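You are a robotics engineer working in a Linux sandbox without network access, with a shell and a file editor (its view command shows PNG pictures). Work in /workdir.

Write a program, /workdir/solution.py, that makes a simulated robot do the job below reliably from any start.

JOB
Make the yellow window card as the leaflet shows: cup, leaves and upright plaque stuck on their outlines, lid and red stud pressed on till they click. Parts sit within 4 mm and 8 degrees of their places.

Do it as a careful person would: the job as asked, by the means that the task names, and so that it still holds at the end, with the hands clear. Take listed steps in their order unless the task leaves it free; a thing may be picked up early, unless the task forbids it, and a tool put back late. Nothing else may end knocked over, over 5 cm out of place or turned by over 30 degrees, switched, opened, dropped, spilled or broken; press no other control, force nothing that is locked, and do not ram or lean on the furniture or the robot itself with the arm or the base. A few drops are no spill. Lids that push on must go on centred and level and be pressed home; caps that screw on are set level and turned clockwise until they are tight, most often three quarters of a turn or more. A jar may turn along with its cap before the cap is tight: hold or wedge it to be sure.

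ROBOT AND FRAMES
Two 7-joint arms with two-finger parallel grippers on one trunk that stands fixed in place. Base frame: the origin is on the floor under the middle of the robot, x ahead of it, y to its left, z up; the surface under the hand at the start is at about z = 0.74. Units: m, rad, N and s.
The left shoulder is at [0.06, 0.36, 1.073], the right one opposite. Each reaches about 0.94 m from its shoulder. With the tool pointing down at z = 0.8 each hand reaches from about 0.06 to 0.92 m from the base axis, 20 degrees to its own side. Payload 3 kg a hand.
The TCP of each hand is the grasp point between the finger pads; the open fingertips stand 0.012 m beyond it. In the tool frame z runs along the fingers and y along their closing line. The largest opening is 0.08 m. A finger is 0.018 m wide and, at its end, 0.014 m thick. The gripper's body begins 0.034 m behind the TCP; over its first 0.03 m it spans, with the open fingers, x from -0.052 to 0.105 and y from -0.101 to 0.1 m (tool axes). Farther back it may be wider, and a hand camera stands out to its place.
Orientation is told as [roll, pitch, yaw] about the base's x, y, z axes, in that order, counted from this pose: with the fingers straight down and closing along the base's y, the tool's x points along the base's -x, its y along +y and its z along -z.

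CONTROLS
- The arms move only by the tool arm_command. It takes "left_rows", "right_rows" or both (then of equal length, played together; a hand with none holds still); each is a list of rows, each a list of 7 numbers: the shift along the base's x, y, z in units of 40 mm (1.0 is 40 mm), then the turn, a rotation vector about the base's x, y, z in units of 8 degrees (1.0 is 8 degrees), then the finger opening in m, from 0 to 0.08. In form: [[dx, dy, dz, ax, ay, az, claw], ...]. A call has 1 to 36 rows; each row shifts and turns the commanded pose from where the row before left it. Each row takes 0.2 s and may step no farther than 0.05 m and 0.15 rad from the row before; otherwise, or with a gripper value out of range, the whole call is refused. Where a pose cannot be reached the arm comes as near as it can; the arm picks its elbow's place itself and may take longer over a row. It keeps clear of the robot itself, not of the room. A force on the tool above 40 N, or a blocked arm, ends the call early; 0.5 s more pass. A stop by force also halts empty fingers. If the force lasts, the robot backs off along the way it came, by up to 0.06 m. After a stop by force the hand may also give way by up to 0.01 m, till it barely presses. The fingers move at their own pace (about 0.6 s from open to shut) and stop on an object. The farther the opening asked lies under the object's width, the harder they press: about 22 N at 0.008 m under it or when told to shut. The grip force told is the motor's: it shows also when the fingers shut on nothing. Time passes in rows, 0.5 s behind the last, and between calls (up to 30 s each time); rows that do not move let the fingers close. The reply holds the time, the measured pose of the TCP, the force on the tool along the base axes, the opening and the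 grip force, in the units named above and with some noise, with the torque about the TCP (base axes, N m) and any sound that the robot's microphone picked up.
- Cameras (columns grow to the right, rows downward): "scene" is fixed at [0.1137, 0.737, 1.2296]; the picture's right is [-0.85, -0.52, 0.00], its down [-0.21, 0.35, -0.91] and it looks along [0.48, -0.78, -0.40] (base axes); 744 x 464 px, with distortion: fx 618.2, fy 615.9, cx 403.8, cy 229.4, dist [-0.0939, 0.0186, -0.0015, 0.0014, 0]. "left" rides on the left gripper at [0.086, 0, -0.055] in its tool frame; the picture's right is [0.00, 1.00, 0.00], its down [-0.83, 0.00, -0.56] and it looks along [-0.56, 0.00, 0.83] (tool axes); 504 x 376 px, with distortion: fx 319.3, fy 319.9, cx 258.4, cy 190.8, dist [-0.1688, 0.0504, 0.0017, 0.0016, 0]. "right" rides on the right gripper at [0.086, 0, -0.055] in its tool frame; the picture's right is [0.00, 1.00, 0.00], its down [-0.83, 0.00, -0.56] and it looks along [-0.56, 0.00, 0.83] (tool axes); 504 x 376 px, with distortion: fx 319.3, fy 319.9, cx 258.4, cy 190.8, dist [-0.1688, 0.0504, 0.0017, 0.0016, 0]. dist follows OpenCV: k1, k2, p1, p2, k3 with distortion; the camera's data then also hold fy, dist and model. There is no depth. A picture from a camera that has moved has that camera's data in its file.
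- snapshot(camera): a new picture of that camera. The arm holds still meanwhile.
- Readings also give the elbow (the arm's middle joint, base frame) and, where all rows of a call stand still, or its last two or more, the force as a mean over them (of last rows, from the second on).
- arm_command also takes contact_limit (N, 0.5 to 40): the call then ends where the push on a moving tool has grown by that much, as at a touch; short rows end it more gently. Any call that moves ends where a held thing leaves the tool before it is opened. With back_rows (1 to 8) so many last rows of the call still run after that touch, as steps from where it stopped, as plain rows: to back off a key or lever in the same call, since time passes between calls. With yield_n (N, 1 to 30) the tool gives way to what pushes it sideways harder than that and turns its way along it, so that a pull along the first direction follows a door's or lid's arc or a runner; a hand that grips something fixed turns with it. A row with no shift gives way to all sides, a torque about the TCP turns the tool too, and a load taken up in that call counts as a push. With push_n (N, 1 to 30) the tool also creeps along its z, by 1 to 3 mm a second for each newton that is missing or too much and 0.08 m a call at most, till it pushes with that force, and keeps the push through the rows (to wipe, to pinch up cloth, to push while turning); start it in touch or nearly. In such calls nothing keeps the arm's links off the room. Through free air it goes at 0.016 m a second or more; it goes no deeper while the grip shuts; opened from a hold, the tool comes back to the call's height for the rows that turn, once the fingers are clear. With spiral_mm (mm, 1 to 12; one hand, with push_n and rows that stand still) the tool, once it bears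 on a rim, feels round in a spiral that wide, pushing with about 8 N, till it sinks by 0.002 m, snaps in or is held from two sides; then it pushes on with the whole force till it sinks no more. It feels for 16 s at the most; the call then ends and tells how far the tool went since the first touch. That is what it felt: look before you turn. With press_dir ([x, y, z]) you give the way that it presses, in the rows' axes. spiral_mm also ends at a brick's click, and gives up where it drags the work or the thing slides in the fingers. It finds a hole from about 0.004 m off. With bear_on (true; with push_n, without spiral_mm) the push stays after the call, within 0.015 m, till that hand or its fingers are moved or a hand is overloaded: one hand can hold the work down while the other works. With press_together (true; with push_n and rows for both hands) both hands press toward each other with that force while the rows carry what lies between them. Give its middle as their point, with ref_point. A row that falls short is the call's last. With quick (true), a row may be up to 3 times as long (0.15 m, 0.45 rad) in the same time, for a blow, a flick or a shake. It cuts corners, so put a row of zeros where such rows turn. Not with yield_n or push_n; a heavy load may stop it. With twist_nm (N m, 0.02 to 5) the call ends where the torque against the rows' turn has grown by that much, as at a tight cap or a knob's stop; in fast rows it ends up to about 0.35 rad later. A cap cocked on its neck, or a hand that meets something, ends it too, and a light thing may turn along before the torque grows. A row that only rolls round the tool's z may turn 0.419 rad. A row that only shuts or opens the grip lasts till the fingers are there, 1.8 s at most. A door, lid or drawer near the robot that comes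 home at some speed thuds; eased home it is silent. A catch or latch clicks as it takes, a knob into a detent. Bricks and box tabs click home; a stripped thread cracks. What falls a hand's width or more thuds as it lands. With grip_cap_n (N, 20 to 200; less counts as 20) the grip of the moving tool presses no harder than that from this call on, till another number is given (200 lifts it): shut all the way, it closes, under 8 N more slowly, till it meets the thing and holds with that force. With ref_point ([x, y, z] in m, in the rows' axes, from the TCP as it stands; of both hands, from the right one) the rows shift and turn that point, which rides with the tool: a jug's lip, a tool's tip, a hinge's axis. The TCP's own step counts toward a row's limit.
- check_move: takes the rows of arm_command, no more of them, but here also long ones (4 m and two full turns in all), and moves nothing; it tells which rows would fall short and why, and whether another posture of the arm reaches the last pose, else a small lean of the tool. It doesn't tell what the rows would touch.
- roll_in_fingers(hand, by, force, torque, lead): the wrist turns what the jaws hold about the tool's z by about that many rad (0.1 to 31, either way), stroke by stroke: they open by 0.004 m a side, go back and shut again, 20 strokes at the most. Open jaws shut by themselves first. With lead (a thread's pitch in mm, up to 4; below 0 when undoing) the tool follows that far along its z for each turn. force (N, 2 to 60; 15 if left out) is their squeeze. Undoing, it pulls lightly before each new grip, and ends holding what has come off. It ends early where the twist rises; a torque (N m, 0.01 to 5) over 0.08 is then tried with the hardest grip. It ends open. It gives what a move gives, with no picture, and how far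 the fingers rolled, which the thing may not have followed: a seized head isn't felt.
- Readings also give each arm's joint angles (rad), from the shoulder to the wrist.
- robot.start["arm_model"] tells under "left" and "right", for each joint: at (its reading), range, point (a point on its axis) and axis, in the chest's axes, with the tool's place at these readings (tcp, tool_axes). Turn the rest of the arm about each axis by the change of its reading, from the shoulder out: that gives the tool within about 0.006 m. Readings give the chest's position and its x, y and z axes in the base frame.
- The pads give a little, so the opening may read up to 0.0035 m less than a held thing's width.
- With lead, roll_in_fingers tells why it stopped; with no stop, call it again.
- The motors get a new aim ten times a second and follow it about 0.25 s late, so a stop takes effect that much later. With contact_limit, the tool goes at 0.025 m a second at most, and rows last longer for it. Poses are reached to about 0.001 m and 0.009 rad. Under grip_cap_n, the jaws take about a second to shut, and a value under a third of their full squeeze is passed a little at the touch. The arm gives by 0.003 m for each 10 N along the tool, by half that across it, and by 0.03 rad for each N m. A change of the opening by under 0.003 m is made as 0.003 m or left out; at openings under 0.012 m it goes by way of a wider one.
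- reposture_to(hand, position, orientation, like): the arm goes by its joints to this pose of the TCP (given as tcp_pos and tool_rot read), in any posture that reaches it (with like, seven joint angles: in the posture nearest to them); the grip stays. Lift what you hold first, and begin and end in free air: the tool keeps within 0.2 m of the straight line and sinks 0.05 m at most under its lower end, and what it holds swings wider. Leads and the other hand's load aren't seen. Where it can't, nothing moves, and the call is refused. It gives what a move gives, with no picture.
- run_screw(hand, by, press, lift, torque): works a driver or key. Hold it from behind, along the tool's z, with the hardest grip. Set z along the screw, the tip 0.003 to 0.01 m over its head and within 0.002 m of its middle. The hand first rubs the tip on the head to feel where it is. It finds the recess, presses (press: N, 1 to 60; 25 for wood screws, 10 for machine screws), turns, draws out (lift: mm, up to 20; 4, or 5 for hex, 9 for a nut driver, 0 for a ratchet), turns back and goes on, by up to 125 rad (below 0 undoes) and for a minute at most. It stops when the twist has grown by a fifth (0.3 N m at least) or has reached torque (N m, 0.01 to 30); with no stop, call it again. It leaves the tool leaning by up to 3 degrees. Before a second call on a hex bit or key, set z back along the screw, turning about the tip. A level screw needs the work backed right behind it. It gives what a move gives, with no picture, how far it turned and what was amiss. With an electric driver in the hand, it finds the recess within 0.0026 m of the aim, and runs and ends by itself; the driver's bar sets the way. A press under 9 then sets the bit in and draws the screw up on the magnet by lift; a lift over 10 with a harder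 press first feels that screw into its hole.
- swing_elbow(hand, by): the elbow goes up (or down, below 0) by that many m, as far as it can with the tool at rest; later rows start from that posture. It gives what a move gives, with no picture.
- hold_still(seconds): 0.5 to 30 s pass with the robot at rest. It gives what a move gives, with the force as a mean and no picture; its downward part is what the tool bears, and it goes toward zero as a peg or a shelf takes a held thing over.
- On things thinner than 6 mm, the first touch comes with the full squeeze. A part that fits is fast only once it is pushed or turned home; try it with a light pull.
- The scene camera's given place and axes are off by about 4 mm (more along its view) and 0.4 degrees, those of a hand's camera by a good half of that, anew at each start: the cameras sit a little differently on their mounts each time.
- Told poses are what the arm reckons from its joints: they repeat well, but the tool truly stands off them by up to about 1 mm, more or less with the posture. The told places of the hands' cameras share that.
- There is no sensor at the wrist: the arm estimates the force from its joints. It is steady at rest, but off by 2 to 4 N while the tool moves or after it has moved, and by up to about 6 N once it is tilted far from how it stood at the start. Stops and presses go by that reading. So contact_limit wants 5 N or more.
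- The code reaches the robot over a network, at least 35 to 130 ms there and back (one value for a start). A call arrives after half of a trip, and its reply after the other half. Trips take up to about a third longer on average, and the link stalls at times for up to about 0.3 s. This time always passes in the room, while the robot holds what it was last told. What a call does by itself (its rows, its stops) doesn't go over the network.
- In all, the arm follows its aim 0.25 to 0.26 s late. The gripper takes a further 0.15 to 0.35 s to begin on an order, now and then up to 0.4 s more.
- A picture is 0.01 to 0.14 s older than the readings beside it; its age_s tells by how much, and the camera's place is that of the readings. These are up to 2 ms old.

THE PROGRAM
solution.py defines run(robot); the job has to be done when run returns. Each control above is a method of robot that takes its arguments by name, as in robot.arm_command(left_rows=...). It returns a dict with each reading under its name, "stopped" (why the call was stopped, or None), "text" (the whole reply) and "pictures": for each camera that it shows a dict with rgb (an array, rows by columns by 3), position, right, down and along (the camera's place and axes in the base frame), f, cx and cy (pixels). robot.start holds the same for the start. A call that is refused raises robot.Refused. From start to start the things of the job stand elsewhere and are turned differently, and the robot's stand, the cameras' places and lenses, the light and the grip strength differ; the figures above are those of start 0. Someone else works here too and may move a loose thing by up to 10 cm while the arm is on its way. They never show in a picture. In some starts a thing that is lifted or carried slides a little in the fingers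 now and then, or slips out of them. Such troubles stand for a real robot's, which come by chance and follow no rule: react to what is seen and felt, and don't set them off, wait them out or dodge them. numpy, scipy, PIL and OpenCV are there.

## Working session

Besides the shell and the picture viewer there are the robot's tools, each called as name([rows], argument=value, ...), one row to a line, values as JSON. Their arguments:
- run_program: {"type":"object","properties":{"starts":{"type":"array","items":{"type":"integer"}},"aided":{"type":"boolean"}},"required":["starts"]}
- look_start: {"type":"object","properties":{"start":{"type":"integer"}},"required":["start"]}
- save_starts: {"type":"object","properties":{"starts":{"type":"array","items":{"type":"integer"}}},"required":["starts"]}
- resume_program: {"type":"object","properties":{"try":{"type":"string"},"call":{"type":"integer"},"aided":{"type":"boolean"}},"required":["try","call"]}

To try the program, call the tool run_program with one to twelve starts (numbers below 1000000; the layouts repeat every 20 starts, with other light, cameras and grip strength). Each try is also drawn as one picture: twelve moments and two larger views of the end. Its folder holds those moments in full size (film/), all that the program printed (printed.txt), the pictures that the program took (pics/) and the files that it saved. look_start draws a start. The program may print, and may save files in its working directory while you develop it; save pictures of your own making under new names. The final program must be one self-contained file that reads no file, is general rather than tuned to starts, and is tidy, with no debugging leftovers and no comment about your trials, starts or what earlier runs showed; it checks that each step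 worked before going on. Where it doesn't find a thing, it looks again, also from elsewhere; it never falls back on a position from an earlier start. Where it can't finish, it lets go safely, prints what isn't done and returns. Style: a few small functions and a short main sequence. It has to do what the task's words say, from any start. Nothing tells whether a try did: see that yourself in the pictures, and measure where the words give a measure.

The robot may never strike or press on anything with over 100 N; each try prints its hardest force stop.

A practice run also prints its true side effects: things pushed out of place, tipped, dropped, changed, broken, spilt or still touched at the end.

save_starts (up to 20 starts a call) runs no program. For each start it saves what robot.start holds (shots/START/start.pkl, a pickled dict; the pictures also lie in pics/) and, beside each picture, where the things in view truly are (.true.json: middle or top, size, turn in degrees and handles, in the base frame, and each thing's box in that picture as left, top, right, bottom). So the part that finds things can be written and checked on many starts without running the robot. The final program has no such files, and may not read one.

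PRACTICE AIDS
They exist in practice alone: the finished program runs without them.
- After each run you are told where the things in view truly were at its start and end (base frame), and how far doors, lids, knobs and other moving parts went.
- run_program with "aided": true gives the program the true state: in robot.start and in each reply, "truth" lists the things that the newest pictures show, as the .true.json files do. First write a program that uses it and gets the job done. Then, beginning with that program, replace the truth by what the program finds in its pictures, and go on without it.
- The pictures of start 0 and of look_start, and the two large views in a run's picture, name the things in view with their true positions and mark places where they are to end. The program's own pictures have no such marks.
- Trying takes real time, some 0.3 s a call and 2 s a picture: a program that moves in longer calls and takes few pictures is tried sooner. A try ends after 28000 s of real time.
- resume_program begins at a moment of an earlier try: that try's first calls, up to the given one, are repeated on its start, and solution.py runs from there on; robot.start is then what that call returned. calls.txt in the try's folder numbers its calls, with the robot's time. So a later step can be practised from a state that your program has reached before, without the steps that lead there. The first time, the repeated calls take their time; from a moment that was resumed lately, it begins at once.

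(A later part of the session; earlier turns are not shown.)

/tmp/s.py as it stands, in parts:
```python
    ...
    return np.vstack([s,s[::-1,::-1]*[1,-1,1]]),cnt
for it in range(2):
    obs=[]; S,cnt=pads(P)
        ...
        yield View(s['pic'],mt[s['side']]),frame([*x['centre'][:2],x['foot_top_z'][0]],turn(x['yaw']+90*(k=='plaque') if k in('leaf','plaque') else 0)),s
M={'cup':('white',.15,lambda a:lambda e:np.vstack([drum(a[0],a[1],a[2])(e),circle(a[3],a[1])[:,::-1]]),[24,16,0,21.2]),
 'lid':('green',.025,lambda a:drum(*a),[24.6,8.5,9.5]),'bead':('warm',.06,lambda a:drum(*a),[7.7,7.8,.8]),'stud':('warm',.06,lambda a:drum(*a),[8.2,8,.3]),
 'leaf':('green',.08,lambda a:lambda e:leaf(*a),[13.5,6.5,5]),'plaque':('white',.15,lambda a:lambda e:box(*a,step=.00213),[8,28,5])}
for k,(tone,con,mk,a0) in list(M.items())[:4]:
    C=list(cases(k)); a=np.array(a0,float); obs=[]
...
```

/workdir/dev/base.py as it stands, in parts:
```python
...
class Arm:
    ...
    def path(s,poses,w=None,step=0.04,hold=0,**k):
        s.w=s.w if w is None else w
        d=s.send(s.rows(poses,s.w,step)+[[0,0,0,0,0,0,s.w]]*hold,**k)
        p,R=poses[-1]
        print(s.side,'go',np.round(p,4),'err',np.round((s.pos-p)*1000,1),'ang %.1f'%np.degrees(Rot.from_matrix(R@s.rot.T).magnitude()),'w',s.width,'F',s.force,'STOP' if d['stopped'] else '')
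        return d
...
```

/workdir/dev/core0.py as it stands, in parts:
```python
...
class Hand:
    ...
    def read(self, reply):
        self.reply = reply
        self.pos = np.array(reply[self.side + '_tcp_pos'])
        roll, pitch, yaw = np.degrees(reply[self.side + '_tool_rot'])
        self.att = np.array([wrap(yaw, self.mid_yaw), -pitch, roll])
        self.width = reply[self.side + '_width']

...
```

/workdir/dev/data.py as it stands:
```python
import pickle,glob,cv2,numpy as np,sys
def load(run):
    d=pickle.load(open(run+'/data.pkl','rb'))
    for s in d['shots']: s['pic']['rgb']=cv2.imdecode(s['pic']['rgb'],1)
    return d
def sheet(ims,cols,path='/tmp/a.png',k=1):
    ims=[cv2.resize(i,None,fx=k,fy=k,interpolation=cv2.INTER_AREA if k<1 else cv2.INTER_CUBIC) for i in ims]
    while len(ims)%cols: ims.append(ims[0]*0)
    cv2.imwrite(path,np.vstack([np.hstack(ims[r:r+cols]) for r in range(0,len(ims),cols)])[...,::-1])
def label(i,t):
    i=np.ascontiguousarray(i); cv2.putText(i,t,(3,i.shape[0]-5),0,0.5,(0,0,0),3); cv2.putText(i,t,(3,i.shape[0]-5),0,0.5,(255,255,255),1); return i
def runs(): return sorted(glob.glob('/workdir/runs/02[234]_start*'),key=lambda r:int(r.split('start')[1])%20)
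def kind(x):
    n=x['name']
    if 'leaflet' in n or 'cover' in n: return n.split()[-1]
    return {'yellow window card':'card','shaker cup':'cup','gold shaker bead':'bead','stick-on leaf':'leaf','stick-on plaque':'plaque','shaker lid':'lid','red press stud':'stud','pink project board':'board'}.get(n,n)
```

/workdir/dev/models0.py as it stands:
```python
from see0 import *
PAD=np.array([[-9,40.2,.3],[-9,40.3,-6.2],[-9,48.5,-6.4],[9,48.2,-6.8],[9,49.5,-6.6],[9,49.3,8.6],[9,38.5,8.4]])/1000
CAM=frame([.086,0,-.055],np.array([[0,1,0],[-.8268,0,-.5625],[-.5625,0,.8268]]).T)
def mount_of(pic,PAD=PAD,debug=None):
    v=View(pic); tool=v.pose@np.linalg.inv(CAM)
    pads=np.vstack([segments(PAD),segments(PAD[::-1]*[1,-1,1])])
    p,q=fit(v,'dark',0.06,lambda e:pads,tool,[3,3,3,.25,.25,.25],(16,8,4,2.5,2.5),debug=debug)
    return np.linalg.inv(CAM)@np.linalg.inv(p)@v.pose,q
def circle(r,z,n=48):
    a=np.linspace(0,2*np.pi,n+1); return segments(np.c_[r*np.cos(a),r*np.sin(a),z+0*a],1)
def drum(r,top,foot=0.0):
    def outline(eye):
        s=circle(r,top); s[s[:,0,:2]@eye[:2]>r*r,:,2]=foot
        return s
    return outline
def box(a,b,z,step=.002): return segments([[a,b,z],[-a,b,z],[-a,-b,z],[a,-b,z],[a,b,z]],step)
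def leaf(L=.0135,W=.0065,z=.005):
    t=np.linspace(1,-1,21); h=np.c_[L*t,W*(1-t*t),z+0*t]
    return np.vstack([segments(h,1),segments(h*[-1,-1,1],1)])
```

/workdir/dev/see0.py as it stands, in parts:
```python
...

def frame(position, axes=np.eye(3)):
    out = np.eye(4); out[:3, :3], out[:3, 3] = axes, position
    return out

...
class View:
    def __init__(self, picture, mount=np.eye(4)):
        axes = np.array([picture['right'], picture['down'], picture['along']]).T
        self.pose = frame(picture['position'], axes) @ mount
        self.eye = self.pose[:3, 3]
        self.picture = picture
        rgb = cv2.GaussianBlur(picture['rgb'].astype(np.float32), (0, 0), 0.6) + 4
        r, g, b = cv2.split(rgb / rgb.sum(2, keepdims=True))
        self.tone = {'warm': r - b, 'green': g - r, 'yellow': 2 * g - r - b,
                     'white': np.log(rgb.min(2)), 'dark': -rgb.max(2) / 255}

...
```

View /tmp/a.png

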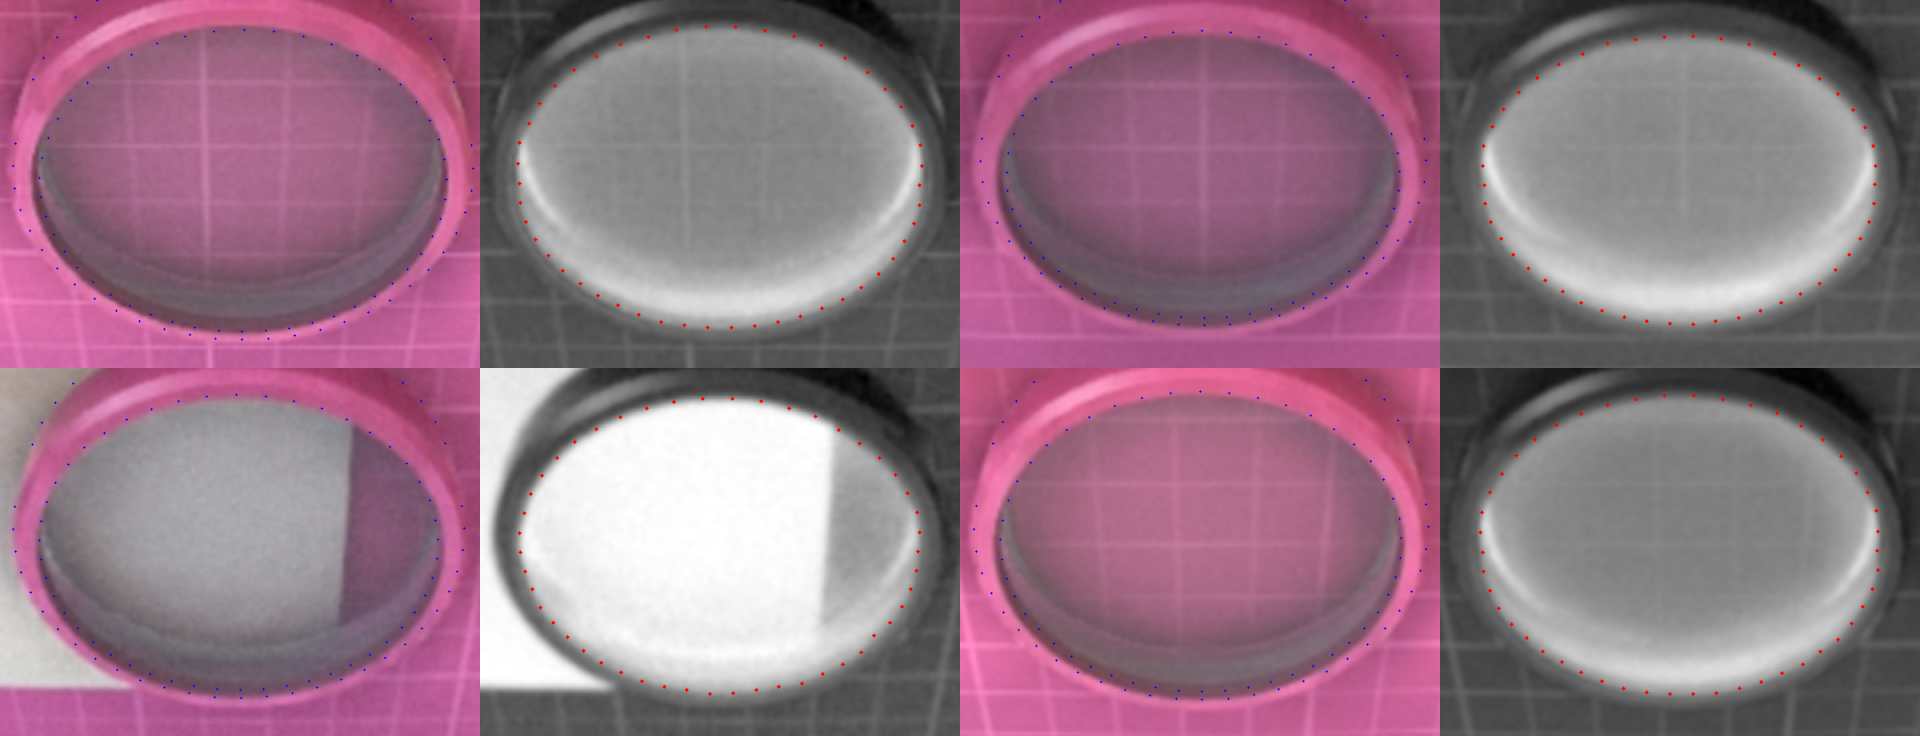

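```bash
cd /workdir; python - <<'E'
s=open('dev/see0.py').read()
s=s.replace("r, g, b = cv2.split(rgb / rgb.sum(2, keepdims=True))","r, g, b = cv2.split(rgb / cv2.GaussianBlur(rgb.sum(2), (0, 0), 12)[..., None])")
s=s.replace("'white': np.log(rgb.min(2))","'white': np.minimum(np.minimum(r, g), b)")
open('dev/see0.py','w').write(s)
s=open('/tmp/s.py').read()
s=s.replace("('white',.15","('white',.04").replace("list(M.items())[:4]","M.items()").replace("range(2):","range(0):")
open('/tmp/s.py','w').write(s)
E
python /tmp/s.py
```

```text
[[-9.0, 40.2, 0.3], [-9.0, 40.3, -6.2], [-9.0, 48.5, -6.4], [9.0, 47.7, -7.3], [9.0, 49.5, -6.2], [9.0, 49.3, 8.6], [9.0, 38.5, 8.4]]
cup [23.71 16.49 -0.23 20.92] 
  mean [ 0.09  0.12 -0.    0.99  0.12  0.12 -0.04  1.  ] 
  std  [0.59 0.58 0.   0.01 0.35 0.58 0.51 0.01]
lid [25.02  9.43 10.21] 
  mean [ 0.35  0.13  0.    0.93 -0.08  0.12  0.72  1.  ] 
  std  [0.52 0.71 0.   0.15 0.48 0.73 0.63 0.01]
bead [7.75 8.17 2.08] 
  mean [ 0.07  0.02  0.    0.97 -0.1   0.04  0.28  0.97] 
  std  [0.58 0.58 0.   0.04 0.69 0.56 1.15 0.04]
stud [8.1  8.5  0.73] 
  mean [-0.4   0.04  0.    0.99 -0.29  0.03 -0.24  1.  ] 
  std  [0.76 0.75 0.   0.03 0.67 0.75 1.14 0.  ]
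leaf [13.77  6.54  5.47] 
  mean [ 0.21 -0.19  0.    1.    0.12 -0.19  0.16  1.  ] 
  std  [0.94 0.52 0.   0.01 0.68 0.52 0.54 0.  ]
plaque [ 8.02 27.86  4.95] 
  mean [-0.05  0.12  0.    0.99 -0.09  0.1   0.05  1.  ] 
  std  [0.73 0.79 0.   0.03 0.73 0.78 0.62 0.02]
```

```bash
cd /workdir
cat dev/base.py; echo ------; cat dev/e2.py; echo ------; cat dev/e3.py; echo -----; cat dev/e5.py
```

```text
import numpy as np, cv2, pickle
from scipy.spatial.transform import Rotation as Rot
np.set_printoptions(precision=4,suppress=True,linewidth=200)
R0=np.diag([-1.,1.,-1.])
rad=np.radians
def rpy(r=0,p=0,y=0): return Rot.from_euler('xyz',[r,p,y]).as_matrix()@R0
class Arm:
    def __init__(s,robot,side):
        s.r=robot; s.side=side; s.upd(robot.start); s.w=s.width if robot.start[side+'_gripper_force']<5 else 0.0
    def upd(s,d):
        s.d=d; s.pos=np.array(d[s.side+'_tcp_pos']); s.rot=rpy(*d[s.side+'_tool_rot']); s.width=d[s.side+'_width']; s.force=np.array(d[s.side+'_wrist_force'])
    def rows(s,poses,w,step=0.04,astep=0.13):
        out=[]; p0,Q=s.pos,s.rot
        for p,R in poses:
            dp=np.array(p)-p0; rv=Rot.from_matrix(R@Q.T).as_rotvec()
            n=max(1,int(np.ceil(max(np.linalg.norm(dp)/step,np.linalg.norm(rv)/astep))))
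            out+=[[*(dp/n/0.04),*(rv/n/np.radians(8)),w] for _ in range(n)]; p0,Q=np.array(p),R
        return out
    def send(s,rows,**k):
        for i in range(0,len(rows),36):
            d=s.r.arm_command(**{s.side+'_rows':[[float(x) for x in r] for r in rows[i:i+36]]},**k)
            s.upd(d); extra(d)
            if d['stopped']: break
        return d
    def path(s,poses,w=None,step=0.04,hold=0,**k):
        s.w=s.w if w is None else w
        d=s.send(s.rows(poses,s.w,step)+[[0,0,0,0,0,0,s.w]]*hold,**k)
        p,R=poses[-1]
        print(s.side,'go',np.round(p,4),'err',np.round((s.pos-p)*1000,1),'ang %.1f'%np.degrees(Rot.from_matrix(R@s.rot.T).magnitude()),'w',s.width,'F',s.force,'STOP' if d['stopped'] else '')
        return d
    def go(s,p=None,R=None,w=None,**k):
        return s.path([(s.pos if p is None else np.array(p,float),s.rot if R is None else R)],w,**k)
    def still(s,n,w=None,**k):
        s.w=s.w if w is None else w
        d=s.send([[0,0,0,0,0,0,s.w]]*n,**k); print(s.side,'still',k,s.pos,'w',s.width,'F',s.force,'grip',d[s.side+'_gripper_force']); return d
    def up(s,h,**k): return s.go(s.pos+[0,0,h],**k)
    def snap(s):
        d=s.r.snapshot(camera=s.side); s.truth=d.get('truth'); return d['pictures'][s.side]
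CAM=np.array([0.086,0,-0.055]); ALONG=np.array([-0.5615,0,0.8275])
def view(target,R,dist): return np.array(target)-R@(ALONG*dist+CAM)
def extra(d):
    keep=[l for l in d['text'].split('\n') if not any(l.startswith(k) for k in ('t:','left_','right_','chest','left joints','right joints','stops so far','stopped in row'))]
    if keep: print('   >>',' | '.join(keep))
def truth(robot,names=None,cam='scene'):
    t=robot.snapshot(camera=cam)['truth']
    for x in t:
        if names and 'leaflet' not in x['name'] and any(n in x['name'] for n in names):
            print('     T',x['name'][-10:],*[f'{k}={v}' for k,v in x.items() if k in('centre','yaw','tilt','now','foot_top_z','pivot')])
    return t
------
def pick(A,p,w0,w1,yaw=0,z=0.765):
    R=rpy(0,0,yaw)
    A.go([p[0],p[1],0.82],R,w0)
    A.go([p[0],p[1],z],R,step=0.015,hold=1)
    A.still(2,w=w1,grip_cap_n=20)
    A.up(0.05,step=0.015)
def run(robot):
    L=Arm(robot,'left'); Rr=Arm(robot,'right'); R=rpy()
    Rr.go([0.45,-0.42,1.0])
    ring=[0.65,-0.085]
    pick(L,[0.584,0.134],0.07,0.0)
    L.go([*ring,0.82],R); L.go([*ring,0.775],R,step=0.015)
    L.go([*ring,0.76],R,step=0.003,contact_limit=6)
    L.still(8,push_n=12)
    L.still(2,w=0.07); L.up(0.05)
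    truth(robot,['cup','card'])
    for k,b in enumerate([[0.506,-0.082],[0.529,0.123],[0.472,0.286]]):
        pick(L,b,0.035,0.0,z=0.766)
        a=k*2*np.pi/3; q=np.array(ring)+0.011*np.array([np.cos(a),np.sin(a)])
        L.go([*q,0.82],R); L.go([*q,0.7808],R,step=0.015,hold=1); L.still(2,w=0.025); L.up(0.05)
    L.snap()
    truth(robot,['cup','card','bead'])
    pick(L,[0.67,0.319],0.075,0.0,z=0.7635)
    L.go([*ring,0.82],R); L.go([*ring,0.787],R,step=0.015)
    L.go([*ring,0.76],R,step=0.003,contact_limit=6); L.snap()
    truth(robot,['cup','lid'])
    d=L.still(12,push_n=25); print(d.keys())
    truth(robot,['cup','lid'])
    L.still(2,w=0.075); L.up(0.07); L.snap()
    truth(robot,['cup','lid','card','bead'])
------
def run(robot):
    L=Arm(robot,'left'); Rr=Arm(robot,'right')
    T=lambda:truth(robot,['window card'])
    t=T()
    card=[x for x in t if x['name']=='yellow window card'][0]
    a=rad(card['yaw']); u=np.array([np.cos(a),np.sin(a),0]); v=np.array([-np.sin(a),np.cos(a),0]); z=np.array([0,0,1.])
    C=np.array([*card['centre'][:2],0.7513]); H=C-0.05*u
    def R(out,tilt): 
        zz=-out*np.sin(tilt)-z*np.cos(tilt); xx=out*np.cos(tilt)-z*np.sin(tilt)
        return np.c_[xx,np.cross(zz,xx),zz]
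    def pose(r,ang,tilt,vv=-0.063):
        Q=R(-u,rad(tilt)); ang=rad(ang); corner=H+v*vv+r*(-u*np.cos(ang)+z*np.sin(ang))
        return corner-Q@np.array([-0.009,0,0.012]),Q
    L.up(0.03,w=0.0)
    p,Q=pose(0.112,4.5,18)
    L.go(p+[0,0,0.08],Q); L.go(p+[0,0,0.02],Q); L.go(p,Q,step=0.01,contact_limit=6)
    Q=R(u,rad(17)); s=np.sign(Q[:,1]@v); Q=Rot.from_rotvec(np.cross(z,v)*rad(3)).as_matrix()@Q
    p=C+u*0.042-v*0.054-Q@np.array([0.009,s*0.054,0.012])
    Rr.go(p+[0,0,0.1],Q,w=0.08); Rr.go(p+[0,0,0.01],Q); Rr.go(p-[0,0,0.004],Q,step=0.004,contact_limit=5); print(p,Rr.pos)
    Rr.still(5,push_n=15,bear_on=True,press_dir=[0,0,-1]); Rr.snap(); T()
    L.go(*pose(0.096,5,18),step=0.005)
    L.path([pose(*k) for k in [(0.096,9,20),(0.095,15,25),(0.094,22,30),(0.092,30,35),(0.09,45,40),(0.088,60,45),(0.088,75,45),(0.088,90,45),(0.086,100,45)]],step=0.012); T()
    for k in [(0.078,110,45),(0.064,120,40),(0.052,130,34),(0.042,140,27)]:
        L.go(*pose(*k),step=0.005,hold=3,contact_limit=12); T()
    L.snap()
    Rr.go(Rr.pos+u*0.005+z*0.015,step=0.004); T()
    Rr.go(Rr.pos+u*0.08+z*0.06); T()
    L.path([pose(*k) for k in [(0.042,150,22)]],step=0.003,hold=3);  print(L.d.get('left_mean force')); T()
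    L.path([pose(*k) for k in [(0.042,160,20)]],step=0.003,hold=3);  print(L.d.get('left_mean force')); T()
    p,Q=pose(0.042,180,20)
    L.go(p+z*0.009,Q,step=0.003,hold=3);  print(L.d.get('left_mean force'));  T()
    L.go(p+z*0.006,Q,step=0.002,hold=3);  print(L.d.get('left_mean force')); L.snap(); T()
    L.go(p+z*0.004,Q,step=0.002,hold=3);  print(L.d.get('left_mean force')); T()
    L.up(0.03,step=0.004); T()
-----
def run(robot):
    L=Arm(robot,'left'); Rr=Arm(robot,'right')
    T=lambda:truth(robot,['window card','stud'])
    t=T()
    card=[x for x in t if x['name']=='yellow window card'][0]
    a=rad(card['yaw']); u=np.array([np.cos(a),np.sin(a),0]); v=np.array([-np.sin(a),np.cos(a),0]); z=np.array([0,0,1.])
    C=np.array([*card['centre'][:2],0.7526])
    def R(out,tilt): 
        zz=-out*np.sin(tilt)-z*np.cos(tilt); xx=out*np.cos(tilt)-z*np.sin(tilt)
        return np.c_[xx,np.cross(zz,xx),zz]
    Q=R(u,rad(12)); s=np.array([0.453,-0.159,0.756]); off=Q@[0,0,0.009]+[0,0,-0.001]
    Rr.go(s-off+[0,0,0.07]+u*0.05,Q,w=0.035); Rr.go(s-off+[0,0,0.03],Q); Rr.go(s-off,Q,step=0.008,contact_limit=6); Rr.still(2,w=0,grip_cap_n=30); Rr.up(0.05); Rr.snap(); T()
    post=C+u*0.038-v*0.020+z*0.006
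    Rr.go(post-off+z*0.06+u*0.06,Q); Rr.go(post-off+z*0.04+u*0.01,Q); Rr.snap(); Rr.go(post-off+z*0.012,Q,step=0.01); Rr.snap(); print(L.d['left_wrist_force'],Rr.d['left_wrist_force'])
    Rr.go(post-off-z*0.004,Q,step=0.002,contact_limit=6); Rr.snap(); T()
    Rr.go(Rr.pos-z*0.015,Q,step=0.002,contact_limit=25); Rr.snap(); T()
    Rr.still(2,w=0.03); Rr.go(Rr.pos+z*0.04+u*0.01); T()
    L.go(L.pos+z*0.03-u*0.01,step=0.005); L.go(L.pos+z*0.1-u*0.2); T()
    Rr.go(view(C,rpy(),0.17)+[0,0,0.03],rpy(),w=0.08); Rr.go(view(C,rpy(),0.16),rpy()); Rr.snap()
```

```bash
cd /workdir; cat > dev/p1.py <<'E'
"""Makes the yellow window card: cup, beads, lid, fold, stud, leaves and plaque.

Poses are 4 x 4 matrices in metres. A thing's origin is the middle of its foot and it is
gripped along its y. A hand's origin is its TCP, with x away from its camera and z up the
fingers. The card's origin lies under the middle of its back panel, with x away from the
hinge and y toward the window.
"""
from collections import namedtuple

import cv2
import numpy as np
from scipy.spatial.transform import Rotation

TABLE, BOARD = 0.740, 0.750
HOVER, CLOSE = 0.075, 0.03
TRIES = 6


class Unfinished(Exception):
    """A step cannot be done."""


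# ---------------------------------------------------------------- poses

def pose(x=0.0, y=0.0, z=0.0, yaw=0.0, lean=0.0, roll=0.0):
    """Angles in degrees; a positive lean points the fingers away from the camera."""
    out = np.eye(4)
    out[:3, :3] = Rotation.from_euler('xyz', [roll, -lean, yaw], degrees=True).as_matrix()
    out[:3, 3] = x, y, z
    return out


def angles(of):
    roll, pitch, yaw = Rotation.from_matrix(of[:3, :3]).as_euler('xyz', degrees=True)
    return np.array([yaw, -pitch, roll])


def wrap(angle, middle=0.0, period=360.0):
    return (angle - middle + period / 2) % period - period / 2 + middle


def carry(by, points):
    return points @ by[:3, :3].T + by[:3, 3]


def within(frame, thing):
    return np.linalg.inv(frame) @ thing


def raised(thing, height):
    return pose(z=height) @ thing


def gap(a, b):
    return np.linalg.norm(a[:2, 3] - b[:2, 3])


def nearest(things, to, limit=np.inf):
    return min((t for t in things if gap(t, to) < limit), key=lambda t: gap(t, to), default=None)


# ---------------------------------------------------------------- what the parts look like

def edges(corners, wall=0.0, step=3.0):
    """Short edges along (x, y, z) corners in mm, the inside to their left, over a wall."""
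    corners = np.array(corners, float)
    points = [np.linspace(a, b, int(np.linalg.norm(b - a) / step) + 1, endpoint=False)
              for a, b in zip(corners, corners[1:])]
    points = np.vstack(points + [corners[-1]])
    points = np.c_[points, np.full(len(points), wall)] / 1000
    return np.stack([points[:-1], points[1:]], 1)


def circle(radius, z, wall=0.0, count=40):
    turn = np.linspace(0, 2 * np.pi, count + 1)
    return edges(np.c_[radius * np.cos(turn), radius * np.sin(turn), z + 0 * turn], wall, np.inf)


def oblong(x, y, z, wall=0.0):
    return edges([(x, y, z), (-x, y, z), (-x, -y, z), (x, -y, z), (x, y, z)], wall)


def leaf_outline():
    side = [(13.7 * t, 6.5 * (1 - t * t), 5.4) for t in np.linspace(1, -1, 17)]
    return edges(side + [(-x, -y, z) for x, y, z in side[1:]])


def open_card_outline():
    back = edges([(-50, -75, 1.3), (50, -75, 1.3), (50, 75, 1.3), (-50, 75, 1.3)], 1.3, 4)
    cover = np.vstack([edges([(0, 75, 0), (-100, 75, 0), (-100, -75, 0), (0, -75, 0)], 1.3, 12),
                       circle(33, 0, count=24)[:, ::-1] + [-0.05, 0.03, 0, 0]])
    cover[..., :3] = carry(pose(-0.05, 0, 0.0013, lean=-12), cover[..., :3])
    return np.vstack([back, cover])


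def pads_outline():
    pad = edges([(9, 40.2, -0.3), (9, 40.3, 6.2), (9, 48.5, 6.4), (-9, 48.2, 6.8),
                 (-9, 49.5, 6.6), (-9, 49.3, -8.6), (-9, 38.5, -8.4)], step=2)
    return np.vstack([pad, pad[:, ::-1] * [1, -1, 1, 1]])


# Hue, its spread, and the least and most saturation.
COLOURS = {'pink': (-30, 22, 0.25, 1), 'gold': (41, 13, 0.42, 1), 'red': (-3, 13, 0.42, 1),
           'green': (135, 45, 0.15, 1), 'yellow': (66, 20, 0.25, 0.75), 'wood': (35, 15, 0.18, 0.45),
           'white': (0, 180, 0, 0.22), 'any': (0, 180, 0, 1)}

# Across the outline the tone falls by the contrast at least; period is the turn that looks alike.
Look = namedtuple('Look', 'outline colour tone contrast radius height period')
LOOKS = {
    'card': Look(open_card_outline(), 'yellow', 'yellow', 0.06, 0.09, 0.008, 360),
    'shut card': Look(np.vstack([oblong(50, 75, 2.6, 2.6), circle(33, 2.6)[:, ::-1] + [0, 0.03, 0, 0]]),
                      'yellow', 'yellow', 0.06, 0.09, 0.003, 360),
    'cup': Look(np.vstack([circle(23.7, 16.5, 16.5), circle(20.9, 16.5)[:, ::-1]]),
                'white', 'white', 0.025, 0.024, 0.016, 0),
    'lid': Look(circle(25, 9.8), 'pink', 'green', 0.025, 0.028, 0.010, 0),
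    'bead': Look(circle(7.75, 8.2, 6.2), 'gold', 'warm', 0.05, 0.008, 0.008, 0),
    'stud': Look(circle(8.1, 8.3, 7.8), 'red', 'warm', 0.05, 0.009, 0.008, 0),
    'leaf': Look(leaf_outline(), 'green', 'green', 0.07, 0.014, 0.013, 180),
    'plaque': Look(oblong(8, 27.9, 5), 'white', 'white', 0.03, 0.029, 0.013, 180),
}
PADS = Look(pads_outline(), 'any', 'dark', 0.06, 0, 0, 0)


# ---------------------------------------------------------------- seeing

class View:
    """A hand camera's picture, its place corrected by the camera's mounting error."""

    def __init__(self, picture, mount=np.eye(4)):
        told = pose(*picture['position'])
        told[:3, :3] = np.array([picture['right'], picture['down'], picture['along']]).T
        self.picture, self.pose = picture, told @ mount
        self.eye = self.pose[:3, 3]
        rgb = cv2.GaussianBlur(picture['rgb'].astype(np.float32), (0, 0), 0.6) + 2
        r, g, b = cv2.split(rgb / cv2.GaussianBlur(rgb.sum(2), (0, 0), 12)[..., None])
        self.tone = {'warm': r - b, 'green': g - r, 'yellow': 2 * g - r - b,
                     'white': np.minimum(np.minimum(r, g), b), 'dark': -rgb.max(2) / 255}
        hue, sat, _ = cv2.split(cv2.cvtColor(rgb / 255, cv2.COLOR_RGB2HSV))
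        self.colour = {name: np.float32((abs(wrap(hue - mid)) <= spread) & (low <= sat) & (sat <= high))
                       for name, (mid, spread, low, high) in COLOURS.items()}

    def pixels(self, points):
        lens = self.picture
        seen = (points - self.eye) @ self.pose[:3, :3]
        x, y = np.moveaxis(np.clip(seen[..., :2] / np.maximum(seen[..., 2:], 1e-3), -2, 2), -1, 0)
        k1, k2, p1, p2, k3 = lens['dist']
        rr = x * x + y * y
        gain = 1 + rr * (k1 + rr * (k2 + rr * k3))
        x, y = x * gain + 2 * p1 * x * y + p2 * (rr + 2 * x * x), y * gain + 2 * p2 * x * y + p1 * (rr + 2 * y * y)
        return np.stack([lens['cx'] + lens['f'] * x, lens['cy'] + lens['fy'] * y], -1)

    def shows(self, thing):
        """Whether the thing's place lies well inside the picture, clear of the fingers."""
        column, row = self.pixels(thing[:3, 3]) / self.picture['rgb'].shape[1::-1]
        return 0.1 < column < 0.9 and 0.12 < row < 0.64


def sample(image, pixels):
    return cv2.remap(image, np.float32(pixels), None, cv2.INTER_LINEAR, borderValue=np.nan)


def plane(x, y, z, cell):
    """A level grid of points over the ranges x and y."""
    xs, ys = np.mgrid[x[0]:x[1]:cell, y[0]:y[1]:cell]
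    return np.dstack([xs, ys, z + 0 * xs])


def edges_near(view, look, thing, reach):
    """The outline's points, the picture's edges within reach (pixels) of them and their normals."""
    ends, wall = look.outline[..., :3].copy(), look.outline[:, 0, 3]
    eye = within(thing, view.pose)[:3, 3]
    ends[..., 2] -= (wall * (np.cross(eye - ends[:, 0], ends[:, 1] - ends[:, 0])[:, 2] > 0))[:, None]
    drawn = view.pixels(carry(thing, ends))
    normal = (drawn[:, 1] - drawn[:, 0])[:, ::-1] * [-1, 1]
    normal /= np.linalg.norm(normal, axis=1, keepdims=True) + 1e-9
    steps = np.arange(-reach, reach + 0.01, 0.125)
    across = drawn.mean(1)[:, None] + steps[:, None] * normal[:, None]
    side = 1.25 * normal[:, None]
    tone, colour = view.tone[look.tone], view.colour[look.colour]
    fall = np.nan_to_num(sample(tone, across - side) - sample(tone, across + side)) / look.contrast
    fall *= np.fmax(sample(colour, across - 1.6 * side), sample(colour, across + 1.6 * side)) > 0.3
    best = (np.minimum(fall, 3) + 0.1 * fall - 0.5 * abs(steps) / reach).argmax(1)
    fall *= abs(steps - steps[best, None]) < 2
    peak = np.maximum(fall - 0.8 * fall.max(1, keepdims=True), 0) + 1e-9
    found = drawn.mean(1) + (peak @ steps / peak.sum(1))[:, None] * normal
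    return ends.mean(1), found, normal, fall.max(1) > 1


def fit(view, look, guess, spread, reach=0.005):
    """Lays the outline on the picture's edges. Gives the pose and the share of edges that agree.

    spread is how far the guess may be off: mm along its x, y, z, then yaw, lean, roll in degrees.
    """
    def moved(by):
        return guess @ pose(*by[:3] / 1000, *by[3:])

    def miss(by):
        return ((view.pixels(carry(moved(by), points)) - found) * normal).sum(1)

    change, prior = np.zeros(6), np.array(spread, float) ** -2
    reach *= view.picture['f'] / np.linalg.norm(guess[:3, 3] - view.eye)
    for span in np.maximum([reach, reach * 0.7, reach * 0.4, reach * 0.2, 0], 3):
        points, found, normal, strong = edges_near(view, look, moved(change), span)
        slope = np.array([miss(change + small) - miss(change) for small in 0.01 * np.eye(6)]) * 100
        for slack in span / np.array([1, 2, 3, 5]):
            error = miss(change)
            weighted = slope * strong / (1 + (error / slack) ** 2) ** 2 / (2 * slack) ** 2
            change -= np.linalg.solve(weighted @ slope.T + np.diag(prior), weighted @ error + prior * change)
    return moved(change), np.mean(strong & (abs(miss(change)) < 1.3))


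def guesses(view, look, board):
    """Rough poses, on or beside the board, where the picture falls off in tone along the outline."""
    cell = 0.007 if look.period == 360 else 0.002
    grid = plane(board[0] + [-0.1, 0.1], board[1] + [-0.12, 0.12], BOARD + look.height, cell)
    pixels = view.pixels(grid)
    tone = sample(view.tone[look.tone], pixels)
    own, pink, wood = (np.nan_to_num(sample(view.colour[c], pixels)) for c in (look.colour, 'pink', 'wood'))
    ground = cv2.GaussianBlur(pink + wood, (0, 0), 0.015 / cell) > 0.4
    ground |= ((board[:, 0] < grid[..., :2]) & (grid[..., :2] < board[:, 1])).all(2)
    margin = 27 if look.colour == 'pink' else 3
    cells = np.flatnonzero(ground & (cv2.dilate(own, np.ones((margin, margin))) > 0.5))
    ends = look.outline[..., :3]
    outward = np.cross(ends[:, 1] - ends[:, 0], [0, 0, 1])
    outward *= cell / np.linalg.norm(outward, axis=1, keepdims=True)
    yaws = np.arange(0, max(look.period, 1), 5 if look.period == 360 else 10)
    scores = np.zeros((len(yaws), len(cells)))
    for score, yaw in zip(scores, yaws):
        inner, outer = (np.rint(carry(pose(yaw=yaw), ends.mean(1) + way * outward) / cell).astype(int)
                        @ [grid.shape[1], 1, 0] for way in (-1, 1))
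        fall = tone.take(cells[:, None] + inner, mode='clip') - tone.take(cells[:, None] + outer, mode='clip')
        score += np.fmin(np.fmax(fall / look.contrast / 1.5, 0), 1).mean(1)
    places, best = grid.reshape(-1, 3)[cells, :2], scores.max(0, initial=0)
    for _ in range(6):
        if best.max(initial=0) < 0.45:
            break
        at = best.argmax()
        yield pose(*places[at], BOARD + 0.008 * (look.period == 180), yaws[scores[:, at].argmax()])
        best[np.linalg.norm(places - places[at], axis=1) < 1.4 * look.radius] = 0


def measure(view, kind, guess):
    """The pose of a resting thing near the guess, and how well it is seen."""
    look = LOOKS[kind]
    if look.period == 360:
        return fit(view, look, guess, (10, 10, 1, 5, 0.5, 0.5), 0.012)
    tilt = 8 if kind in ('cup', 'lid') else 0.1
    spread = [8, 8, 6, 10 if look.period else 0.1, tilt, tilt]
    thing, share = fit(view, look, guess, spread)
    level = min((TABLE, BOARD), key=lambda z: abs(z - thing[2, 3]))
    if kind in ('bead', 'stud') and abs(level - thing[2, 3]) < 0.004:
        spread[2] = 1
        return fit(view, look, raised(thing, level - thing[2, 3]), spread)
    return thing, share


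def find(view, kind, board):
    """The things of this kind that the picture shows, best seen first."""
    fits = [measure(view, kind, guess) for guess in guesses(view, LOOKS[kind], board)]
    things = []
    for thing, share in sorted(fits, key=lambda f: -f[1]):
        enough = share > (0.45 if LOOKS[kind].period == 360 else 0.65) and TABLE - 0.01 < thing[2, 3] < BOARD + 0.025
        if enough and nearest(things, thing, LOOKS[kind].radius) is None:
            things.append(thing)
    return things


def find_board(views):
    """The x and y ranges of the pink board."""
    grid = plane((0.25, 1.05), (-0.65, 0.65), BOARD, 0.002)
    pink = np.any([sample(view.colour['pink'], view.pixels(grid)) > 0.5 for view in views], 0)
    pink = cv2.morphologyEx(np.uint8(pink), cv2.MORPH_OPEN, np.ones((15, 15)))
    if pink.sum() < 10000:
        raise Unfinished('the board is not in sight')
    return np.percentile(grid[pink > 0, :2], [0.3, 99.7], axis=0).T


def upright(view, plaque):
    """The plaque's pose with its x toward the top of its lettering."""
    letters = cv2.putText(np.zeros((60, 300), np.uint8), 'FOR YOU', (5, 50), cv2.FONT_HERSHEY_SIMPLEX, 1.8, 255, 7)
    x, y, width, height = cv2.boundingRect(letters)
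    grid = plane((-0.00325, 0.00325), (-0.0213, 0.0213), 0.005, 0.00025)[::-1, ::-1]
    letters = cv2.resize(np.float32(letters[y:y + height, x:x + width]), grid.shape[1::-1])
    ink = -np.nan_to_num(sample(view.tone['white'], view.pixels(carry(plaque, grid))))
    letters -= letters.mean()
    return plaque if (letters * (ink - ink[::-1, ::-1])).sum() > 0 else plaque @ pose(yaw=180)


def mounting_error(picture, hand):
    """The camera's true pose in its told one, from where the open hand's pads show."""
    view = View(picture)
    pads, share = fit(view, PADS, hand, (3, 3, 3, 0.25, 0.25, 0.25), 0.006)
    if share < 0.5:
        raise Unfinished('a hand camera does not show its fingers')
    return within(view.pose, hand @ within(pads, view.pose))
E
cat > /tmp/t1.py <<'E'
import sys,time; sys.path.insert(0,'/workdir/dev')
from data import *; from p1 import *
np.set_printoptions(precision=1,suppress=True,linewidth=150)
sel=runs() if len(sys.argv)<2 else [runs()[int(i)] for i in sys.argv[1:]]
tm={}; err={}
for r in sel:
    d=load(r); mt={s['side']:mounting_error(s['pic'],pose(*s['pos'],*s['att'])) for s in d['shots'][:2]}
    sv=[s for s in d['shots'] if s['label']=='survey']; V=[View(s['pic'],mt[s['side']]) for s in sv]
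    board=find_board(V); b=np.array([x for x in d['things'] if kind(x)=='board'][0]['centre'][:2])
    err.setdefault('board',[]).append((board-b[:,None]).ravel()*1000)
    T={(x['name'],tuple(x['centre'])):x for s in sv for x in s['truth']}.values(); msg=[]
    for k in LOOKS:
        if k=='shut card': continue
        t=time.time(); F=[find(v,k,board) for v in V]; tm[k]=tm.get(k,0)+(time.time()-t)/4/len(sel)
        tr=[pose(*x['centre'][:2],x['foot_top_z'][0],x['yaw']) for x in T if kind(x)==k]
        for x in tr:
            g=[f for ff in F for f in ff if gap(f,x)<.015]
            if not g: msg.append(f'MISS {k} {x[:2,3].round(2).tolist()}')
            for f in g: err.setdefault(k,[]).append([*(f[:3,3]-x[:3,3])*1000,wrap(angles(f)[0]-angles(x)[0]+90*(k=='plaque'),0,LOOKS[k].period or 1e-6),*angles(f)[1:]])
        for i,ff in enumerate(F):
            for f in ff:
                if nearest(tr,f,.015) is None:
                    o=min(T,key=lambda x:np.linalg.norm(f[:2,3]-x['centre'][:2]))
                    if not(k=='lid' and kind(o)=='cup'): msg.append(f'FALSE {k} v{i} {f[:3,3].round(3).tolist()} near {kind(o)}')
    print(r[-3:],msg)
for k,v in err.items(): print(k,len(v),round(tm.get(k,0),2),np.mean(v,0),np.std(v,0),np.abs(v).max(0))
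E
python /tmp/t1.py
```

```text
100 ['FALSE plaque v1 [0.669, 0.021, 0.759] near cover', 'FALSE plaque v3 [0.672, -0.014, 0.76] near cover']
rt1 ['MISS lid [0.76, 0.25]', 'FALSE plaque v1 [0.664, 0.021, 0.759] near bead', 'FALSE plaque v3 [0.657, -0.027, 0.759] near board', 'FALSE plaque v3 [0.652, -0.434, 0.761] near leaf']
102 ['FALSE card v0 [0.751, -0.044, 0.75] near cover', 'FALSE card v1 [0.677, 0.017, 0.75] near card', 'FALSE plaque v1 [0.664, 0.023, 0.76] near card', 'FALSE plaque v3 [0.672, -0.015, 0.759] near card']
103 ['MISS bead [0.76, 0.33]', 'FALSE plaque v1 [0.669, 0.431, 0.759] near lid', 'FALSE plaque v1 [0.669, 0.027, 0.759] near stud', 'FALSE plaque v3 [0.665, -0.021, 0.759] near stud']
104 ['FALSE plaque v1 [0.661, 0.025, 0.759] near card', 'FALSE plaque v3 [0.664, -0.02, 0.759] near board']
105 ['FALSE plaque v1 [0.665, 0.021, 0.76] near board', 'FALSE plaque v1 [0.663, 0.429, 0.759] near bead', 'FALSE plaque v3 [0.671, -0.026, 0.759] near board']
106 ['FALSE card v0 [0.719, -0.049, 0.75] near cover', 'FALSE card v2 [0.72, -0.023, 0.75] near cover', 'FALSE plaque v1 [0.673, 0.022, 0.759] near cover', 'FALSE plaque v3 [0.661, -0.018, 0.759] near cover']
107 ['MISS bead [0.42, 0.09]', 'FALSE plaque v1 [0.66, 0.013, 0.759] near board', 'FALSE plaque v3 [0.664, -0.027, 0.759] near leaf']
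108 ['FALSE plaque v1 [0.667, 0.02, 0.76] near bead', 'FALSE plaque v3 [0.662, -0.027, 0.759] near cover']
109 ['FALSE card v2 [0.675, -0.072, 0.75] near cover', 'FALSE plaque v1 [0.669, 0.026, 0.759] near card', 'FALSE plaque v3 [0.673, -0.014, 0.759] near card']
110 ['FALSE plaque v1 [0.663, 0.024, 0.759] near board', 'FALSE plaque v3 [0.661, -0.015, 0.759] near board']
111 ['FALSE plaque v1 [0.663, 0.023, 0.759] near cover', 'FALSE plaque v2 [0.931, -0.116, 0.757] near leaflet', 'FALSE plaque v3 [0.667, -0.015, 0.759] near cover']
112 ['MISS bead [0.68, 0.09]', 'FALSE plaque v3 [0.666, -0.016, 0.759] near cover', 'FALSE plaque v3 [0.661, -0.432, 0.759] near leaf']
113 ['FALSE card v2 [0.682, 0.016, 0.75] near cover', 'FALSE plaque v1 [0.668, 0.013, 0.759] near cover', 'FALSE plaque v3 [0.657, -0.024, 0.759] near board']
114 ['FALSE plaque v1 [0.661, 0.011, 0.759] near card', 'FALSE plaque v3 [0.661, -0.018, 0.759] near card']
t15 ['MISS bead [0.87, 0.03]', 'FALSE plaque v0 [0.906, -0.075, 0.757] near bead', 'FALSE plaque v1 [0.667, 0.022, 0.76] near board', 'FALSE plaque v3 [0.664, -0.029, 0.759] near cover']
116 ['FALSE plaque v1 [0.662, 0.022, 0.759] near board', 'FALSE plaque v3 [0.666, -0.028, 0.759] near board']
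117 ['FALSE card v3 [0.533, -0.033, 0.75] near cover', 'FALSE plaque v1 [0.663, 0.429, 0.76] near cup', 'FALSE plaque v1 [0.663, 0.02, 0.759] near lid', 'FALSE plaque v3 [0.676, -0.013, 0.759] near lid']
118 ['FALSE plaque v1 [0.671, 0.019, 0.759] near card', 'FALSE plaque v3 [0.664, -0.029, 0.76] near card']
119 ['FALSE card v1 [0.684, 0.141, 0.75] near cover', 'FALSE plaque v0 [0.894, 0.178, 0.758] near bead', 'FALSE plaque v1 [0.669, 0.025, 0.759] near board', 'FALSE plaque v1 [0.666, 0.445, 0.759] near cup', 'FALSE plaque v3 [0.667, -0.025, 0.759] near card']
board 20 0 [-159.7  159.4 -398.1  397.3] [0.7 1.1 1.3 1.3] [160. 162. 401. 401.]
card 43 0.03 [ 0.1 -0.5  0.5 -0.1  0.1  0. ] [0.9 1.1 0.4 0.2 0.1 0.2] [2.6 3.3 1.7 0.6 0.4 0.5]
cup 25 0.02 [-0.6 -0.4 -0.6  0.  -0.7 -0.4] [0.9 0.9 0.5 0.  0.5 0.6] [1.9 1.9 1.6 0.  1.6 2.4]
lid 30 0.05 [-0.1  0.4 -1.7  0.  -0.9 -0.4] [0.9 1.1 1.  0.  1.4 1.3] [2.1 3.2 3.1 0.  3.7 3.3]
bead 91 0.03 [-0.1 -0.2 -0.1 -0.   0.  -0. ] [0.9 1.2 0.4 0.  0.  0. ] [2.8 3.6 4.3 0.  0.  0. ]
stud 34 0.03 [-0.3 -0.5  0.2 -0.  -0.   0. ] [0.9 1.  1.7 0.  0.  0. ] [3.4 2.6 9.9 0.  0.  0. ]
leaf 66 0.02 [-0.1 -0.4  0.9 -0.1  0.  -0. ] [0.9 0.9 0.6 0.6 0.  0. ] [2.  1.9 1.7 1.6 0.  0. ]
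plaque 39 0.07 [-0.3 -0.6  1.6 -0.   0.  -0. ] [0.9 0.8 0.9 0.2 0.  0. ] [2.  1.8 4.6 0.4 0.  0. ]
```

```bash
cd /workdir; cat > /tmp/t2.py <<'E'
import sys,time; sys.path.insert(0,'/workdir/dev')
from data import *; from p1 import *
np.set_printoptions(precision=3,suppress=True,linewidth=150)
ims=[]
for i,k,xy in((1,'lid',(.76,.25)),(3,'bead',(.76,.33)),(7,'bead',(.42,.09)),(12,'bead',(.68,.09)),(15,'bead',(.87,.03))):
    d=load(runs()[i]); mt={s['side']:mounting_error(s['pic'],pose(*s['pos'],*s['att'])) for s in d['shots'][:2]}
    sv=[s for s in d['shots'] if s['label']=='survey']; V=[View(s['pic'],mt[s['side']]) for s in sv]; board=find_board(V)
    for j,v in enumerate(V[:2]):
        p=pose(*xy,.75); im=v.picture['rgb'].copy(); c=v.pixels(p[:3,3]); cv2.circle(im,tuple(c.astype(int).tolist()),30,(0,0,255),1); ims.append(im)
        for g in guesses(v,LOOKS[k],board):
            if gap(g,p)<.02: f,q=measure(v,k,g); print(i,j,k,g[:3,3],f[:3,3],angles(f),q)
sheet(ims,4,k=.8)
E
python /tmp/t2.py
```

```text
1 0 lid [0.752 0.254 0.75 ] [0.751 0.253 0.75 ] [-0.    -1.778 -0.091] 0.5
3 0 bead [0.758 0.328 0.75 ] [0.759 0.328 0.75 ] [0. 0. 0.] 0.65
3 1 bead [0.756 0.328 0.75 ] [0.755 0.328 0.75 ] [ 0.  0. -0.] 0.525
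7 1 bead [0.416 0.09  0.75 ] [0.416 0.089 0.75 ] [ 0.  0. -0.] 0.65
12 0 bead [0.682 0.088 0.75 ] [0.683 0.088 0.75 ] [ 0.  0. -0.] 0.625
12 1 bead [0.682 0.092 0.75 ] [0.685 0.086 0.75 ] [0. 0. 0.] 0.25
15 0 bead [0.862 0.032 0.75 ] [0.861 0.033 0.75 ] [0. 0. 0.] 0.475
```

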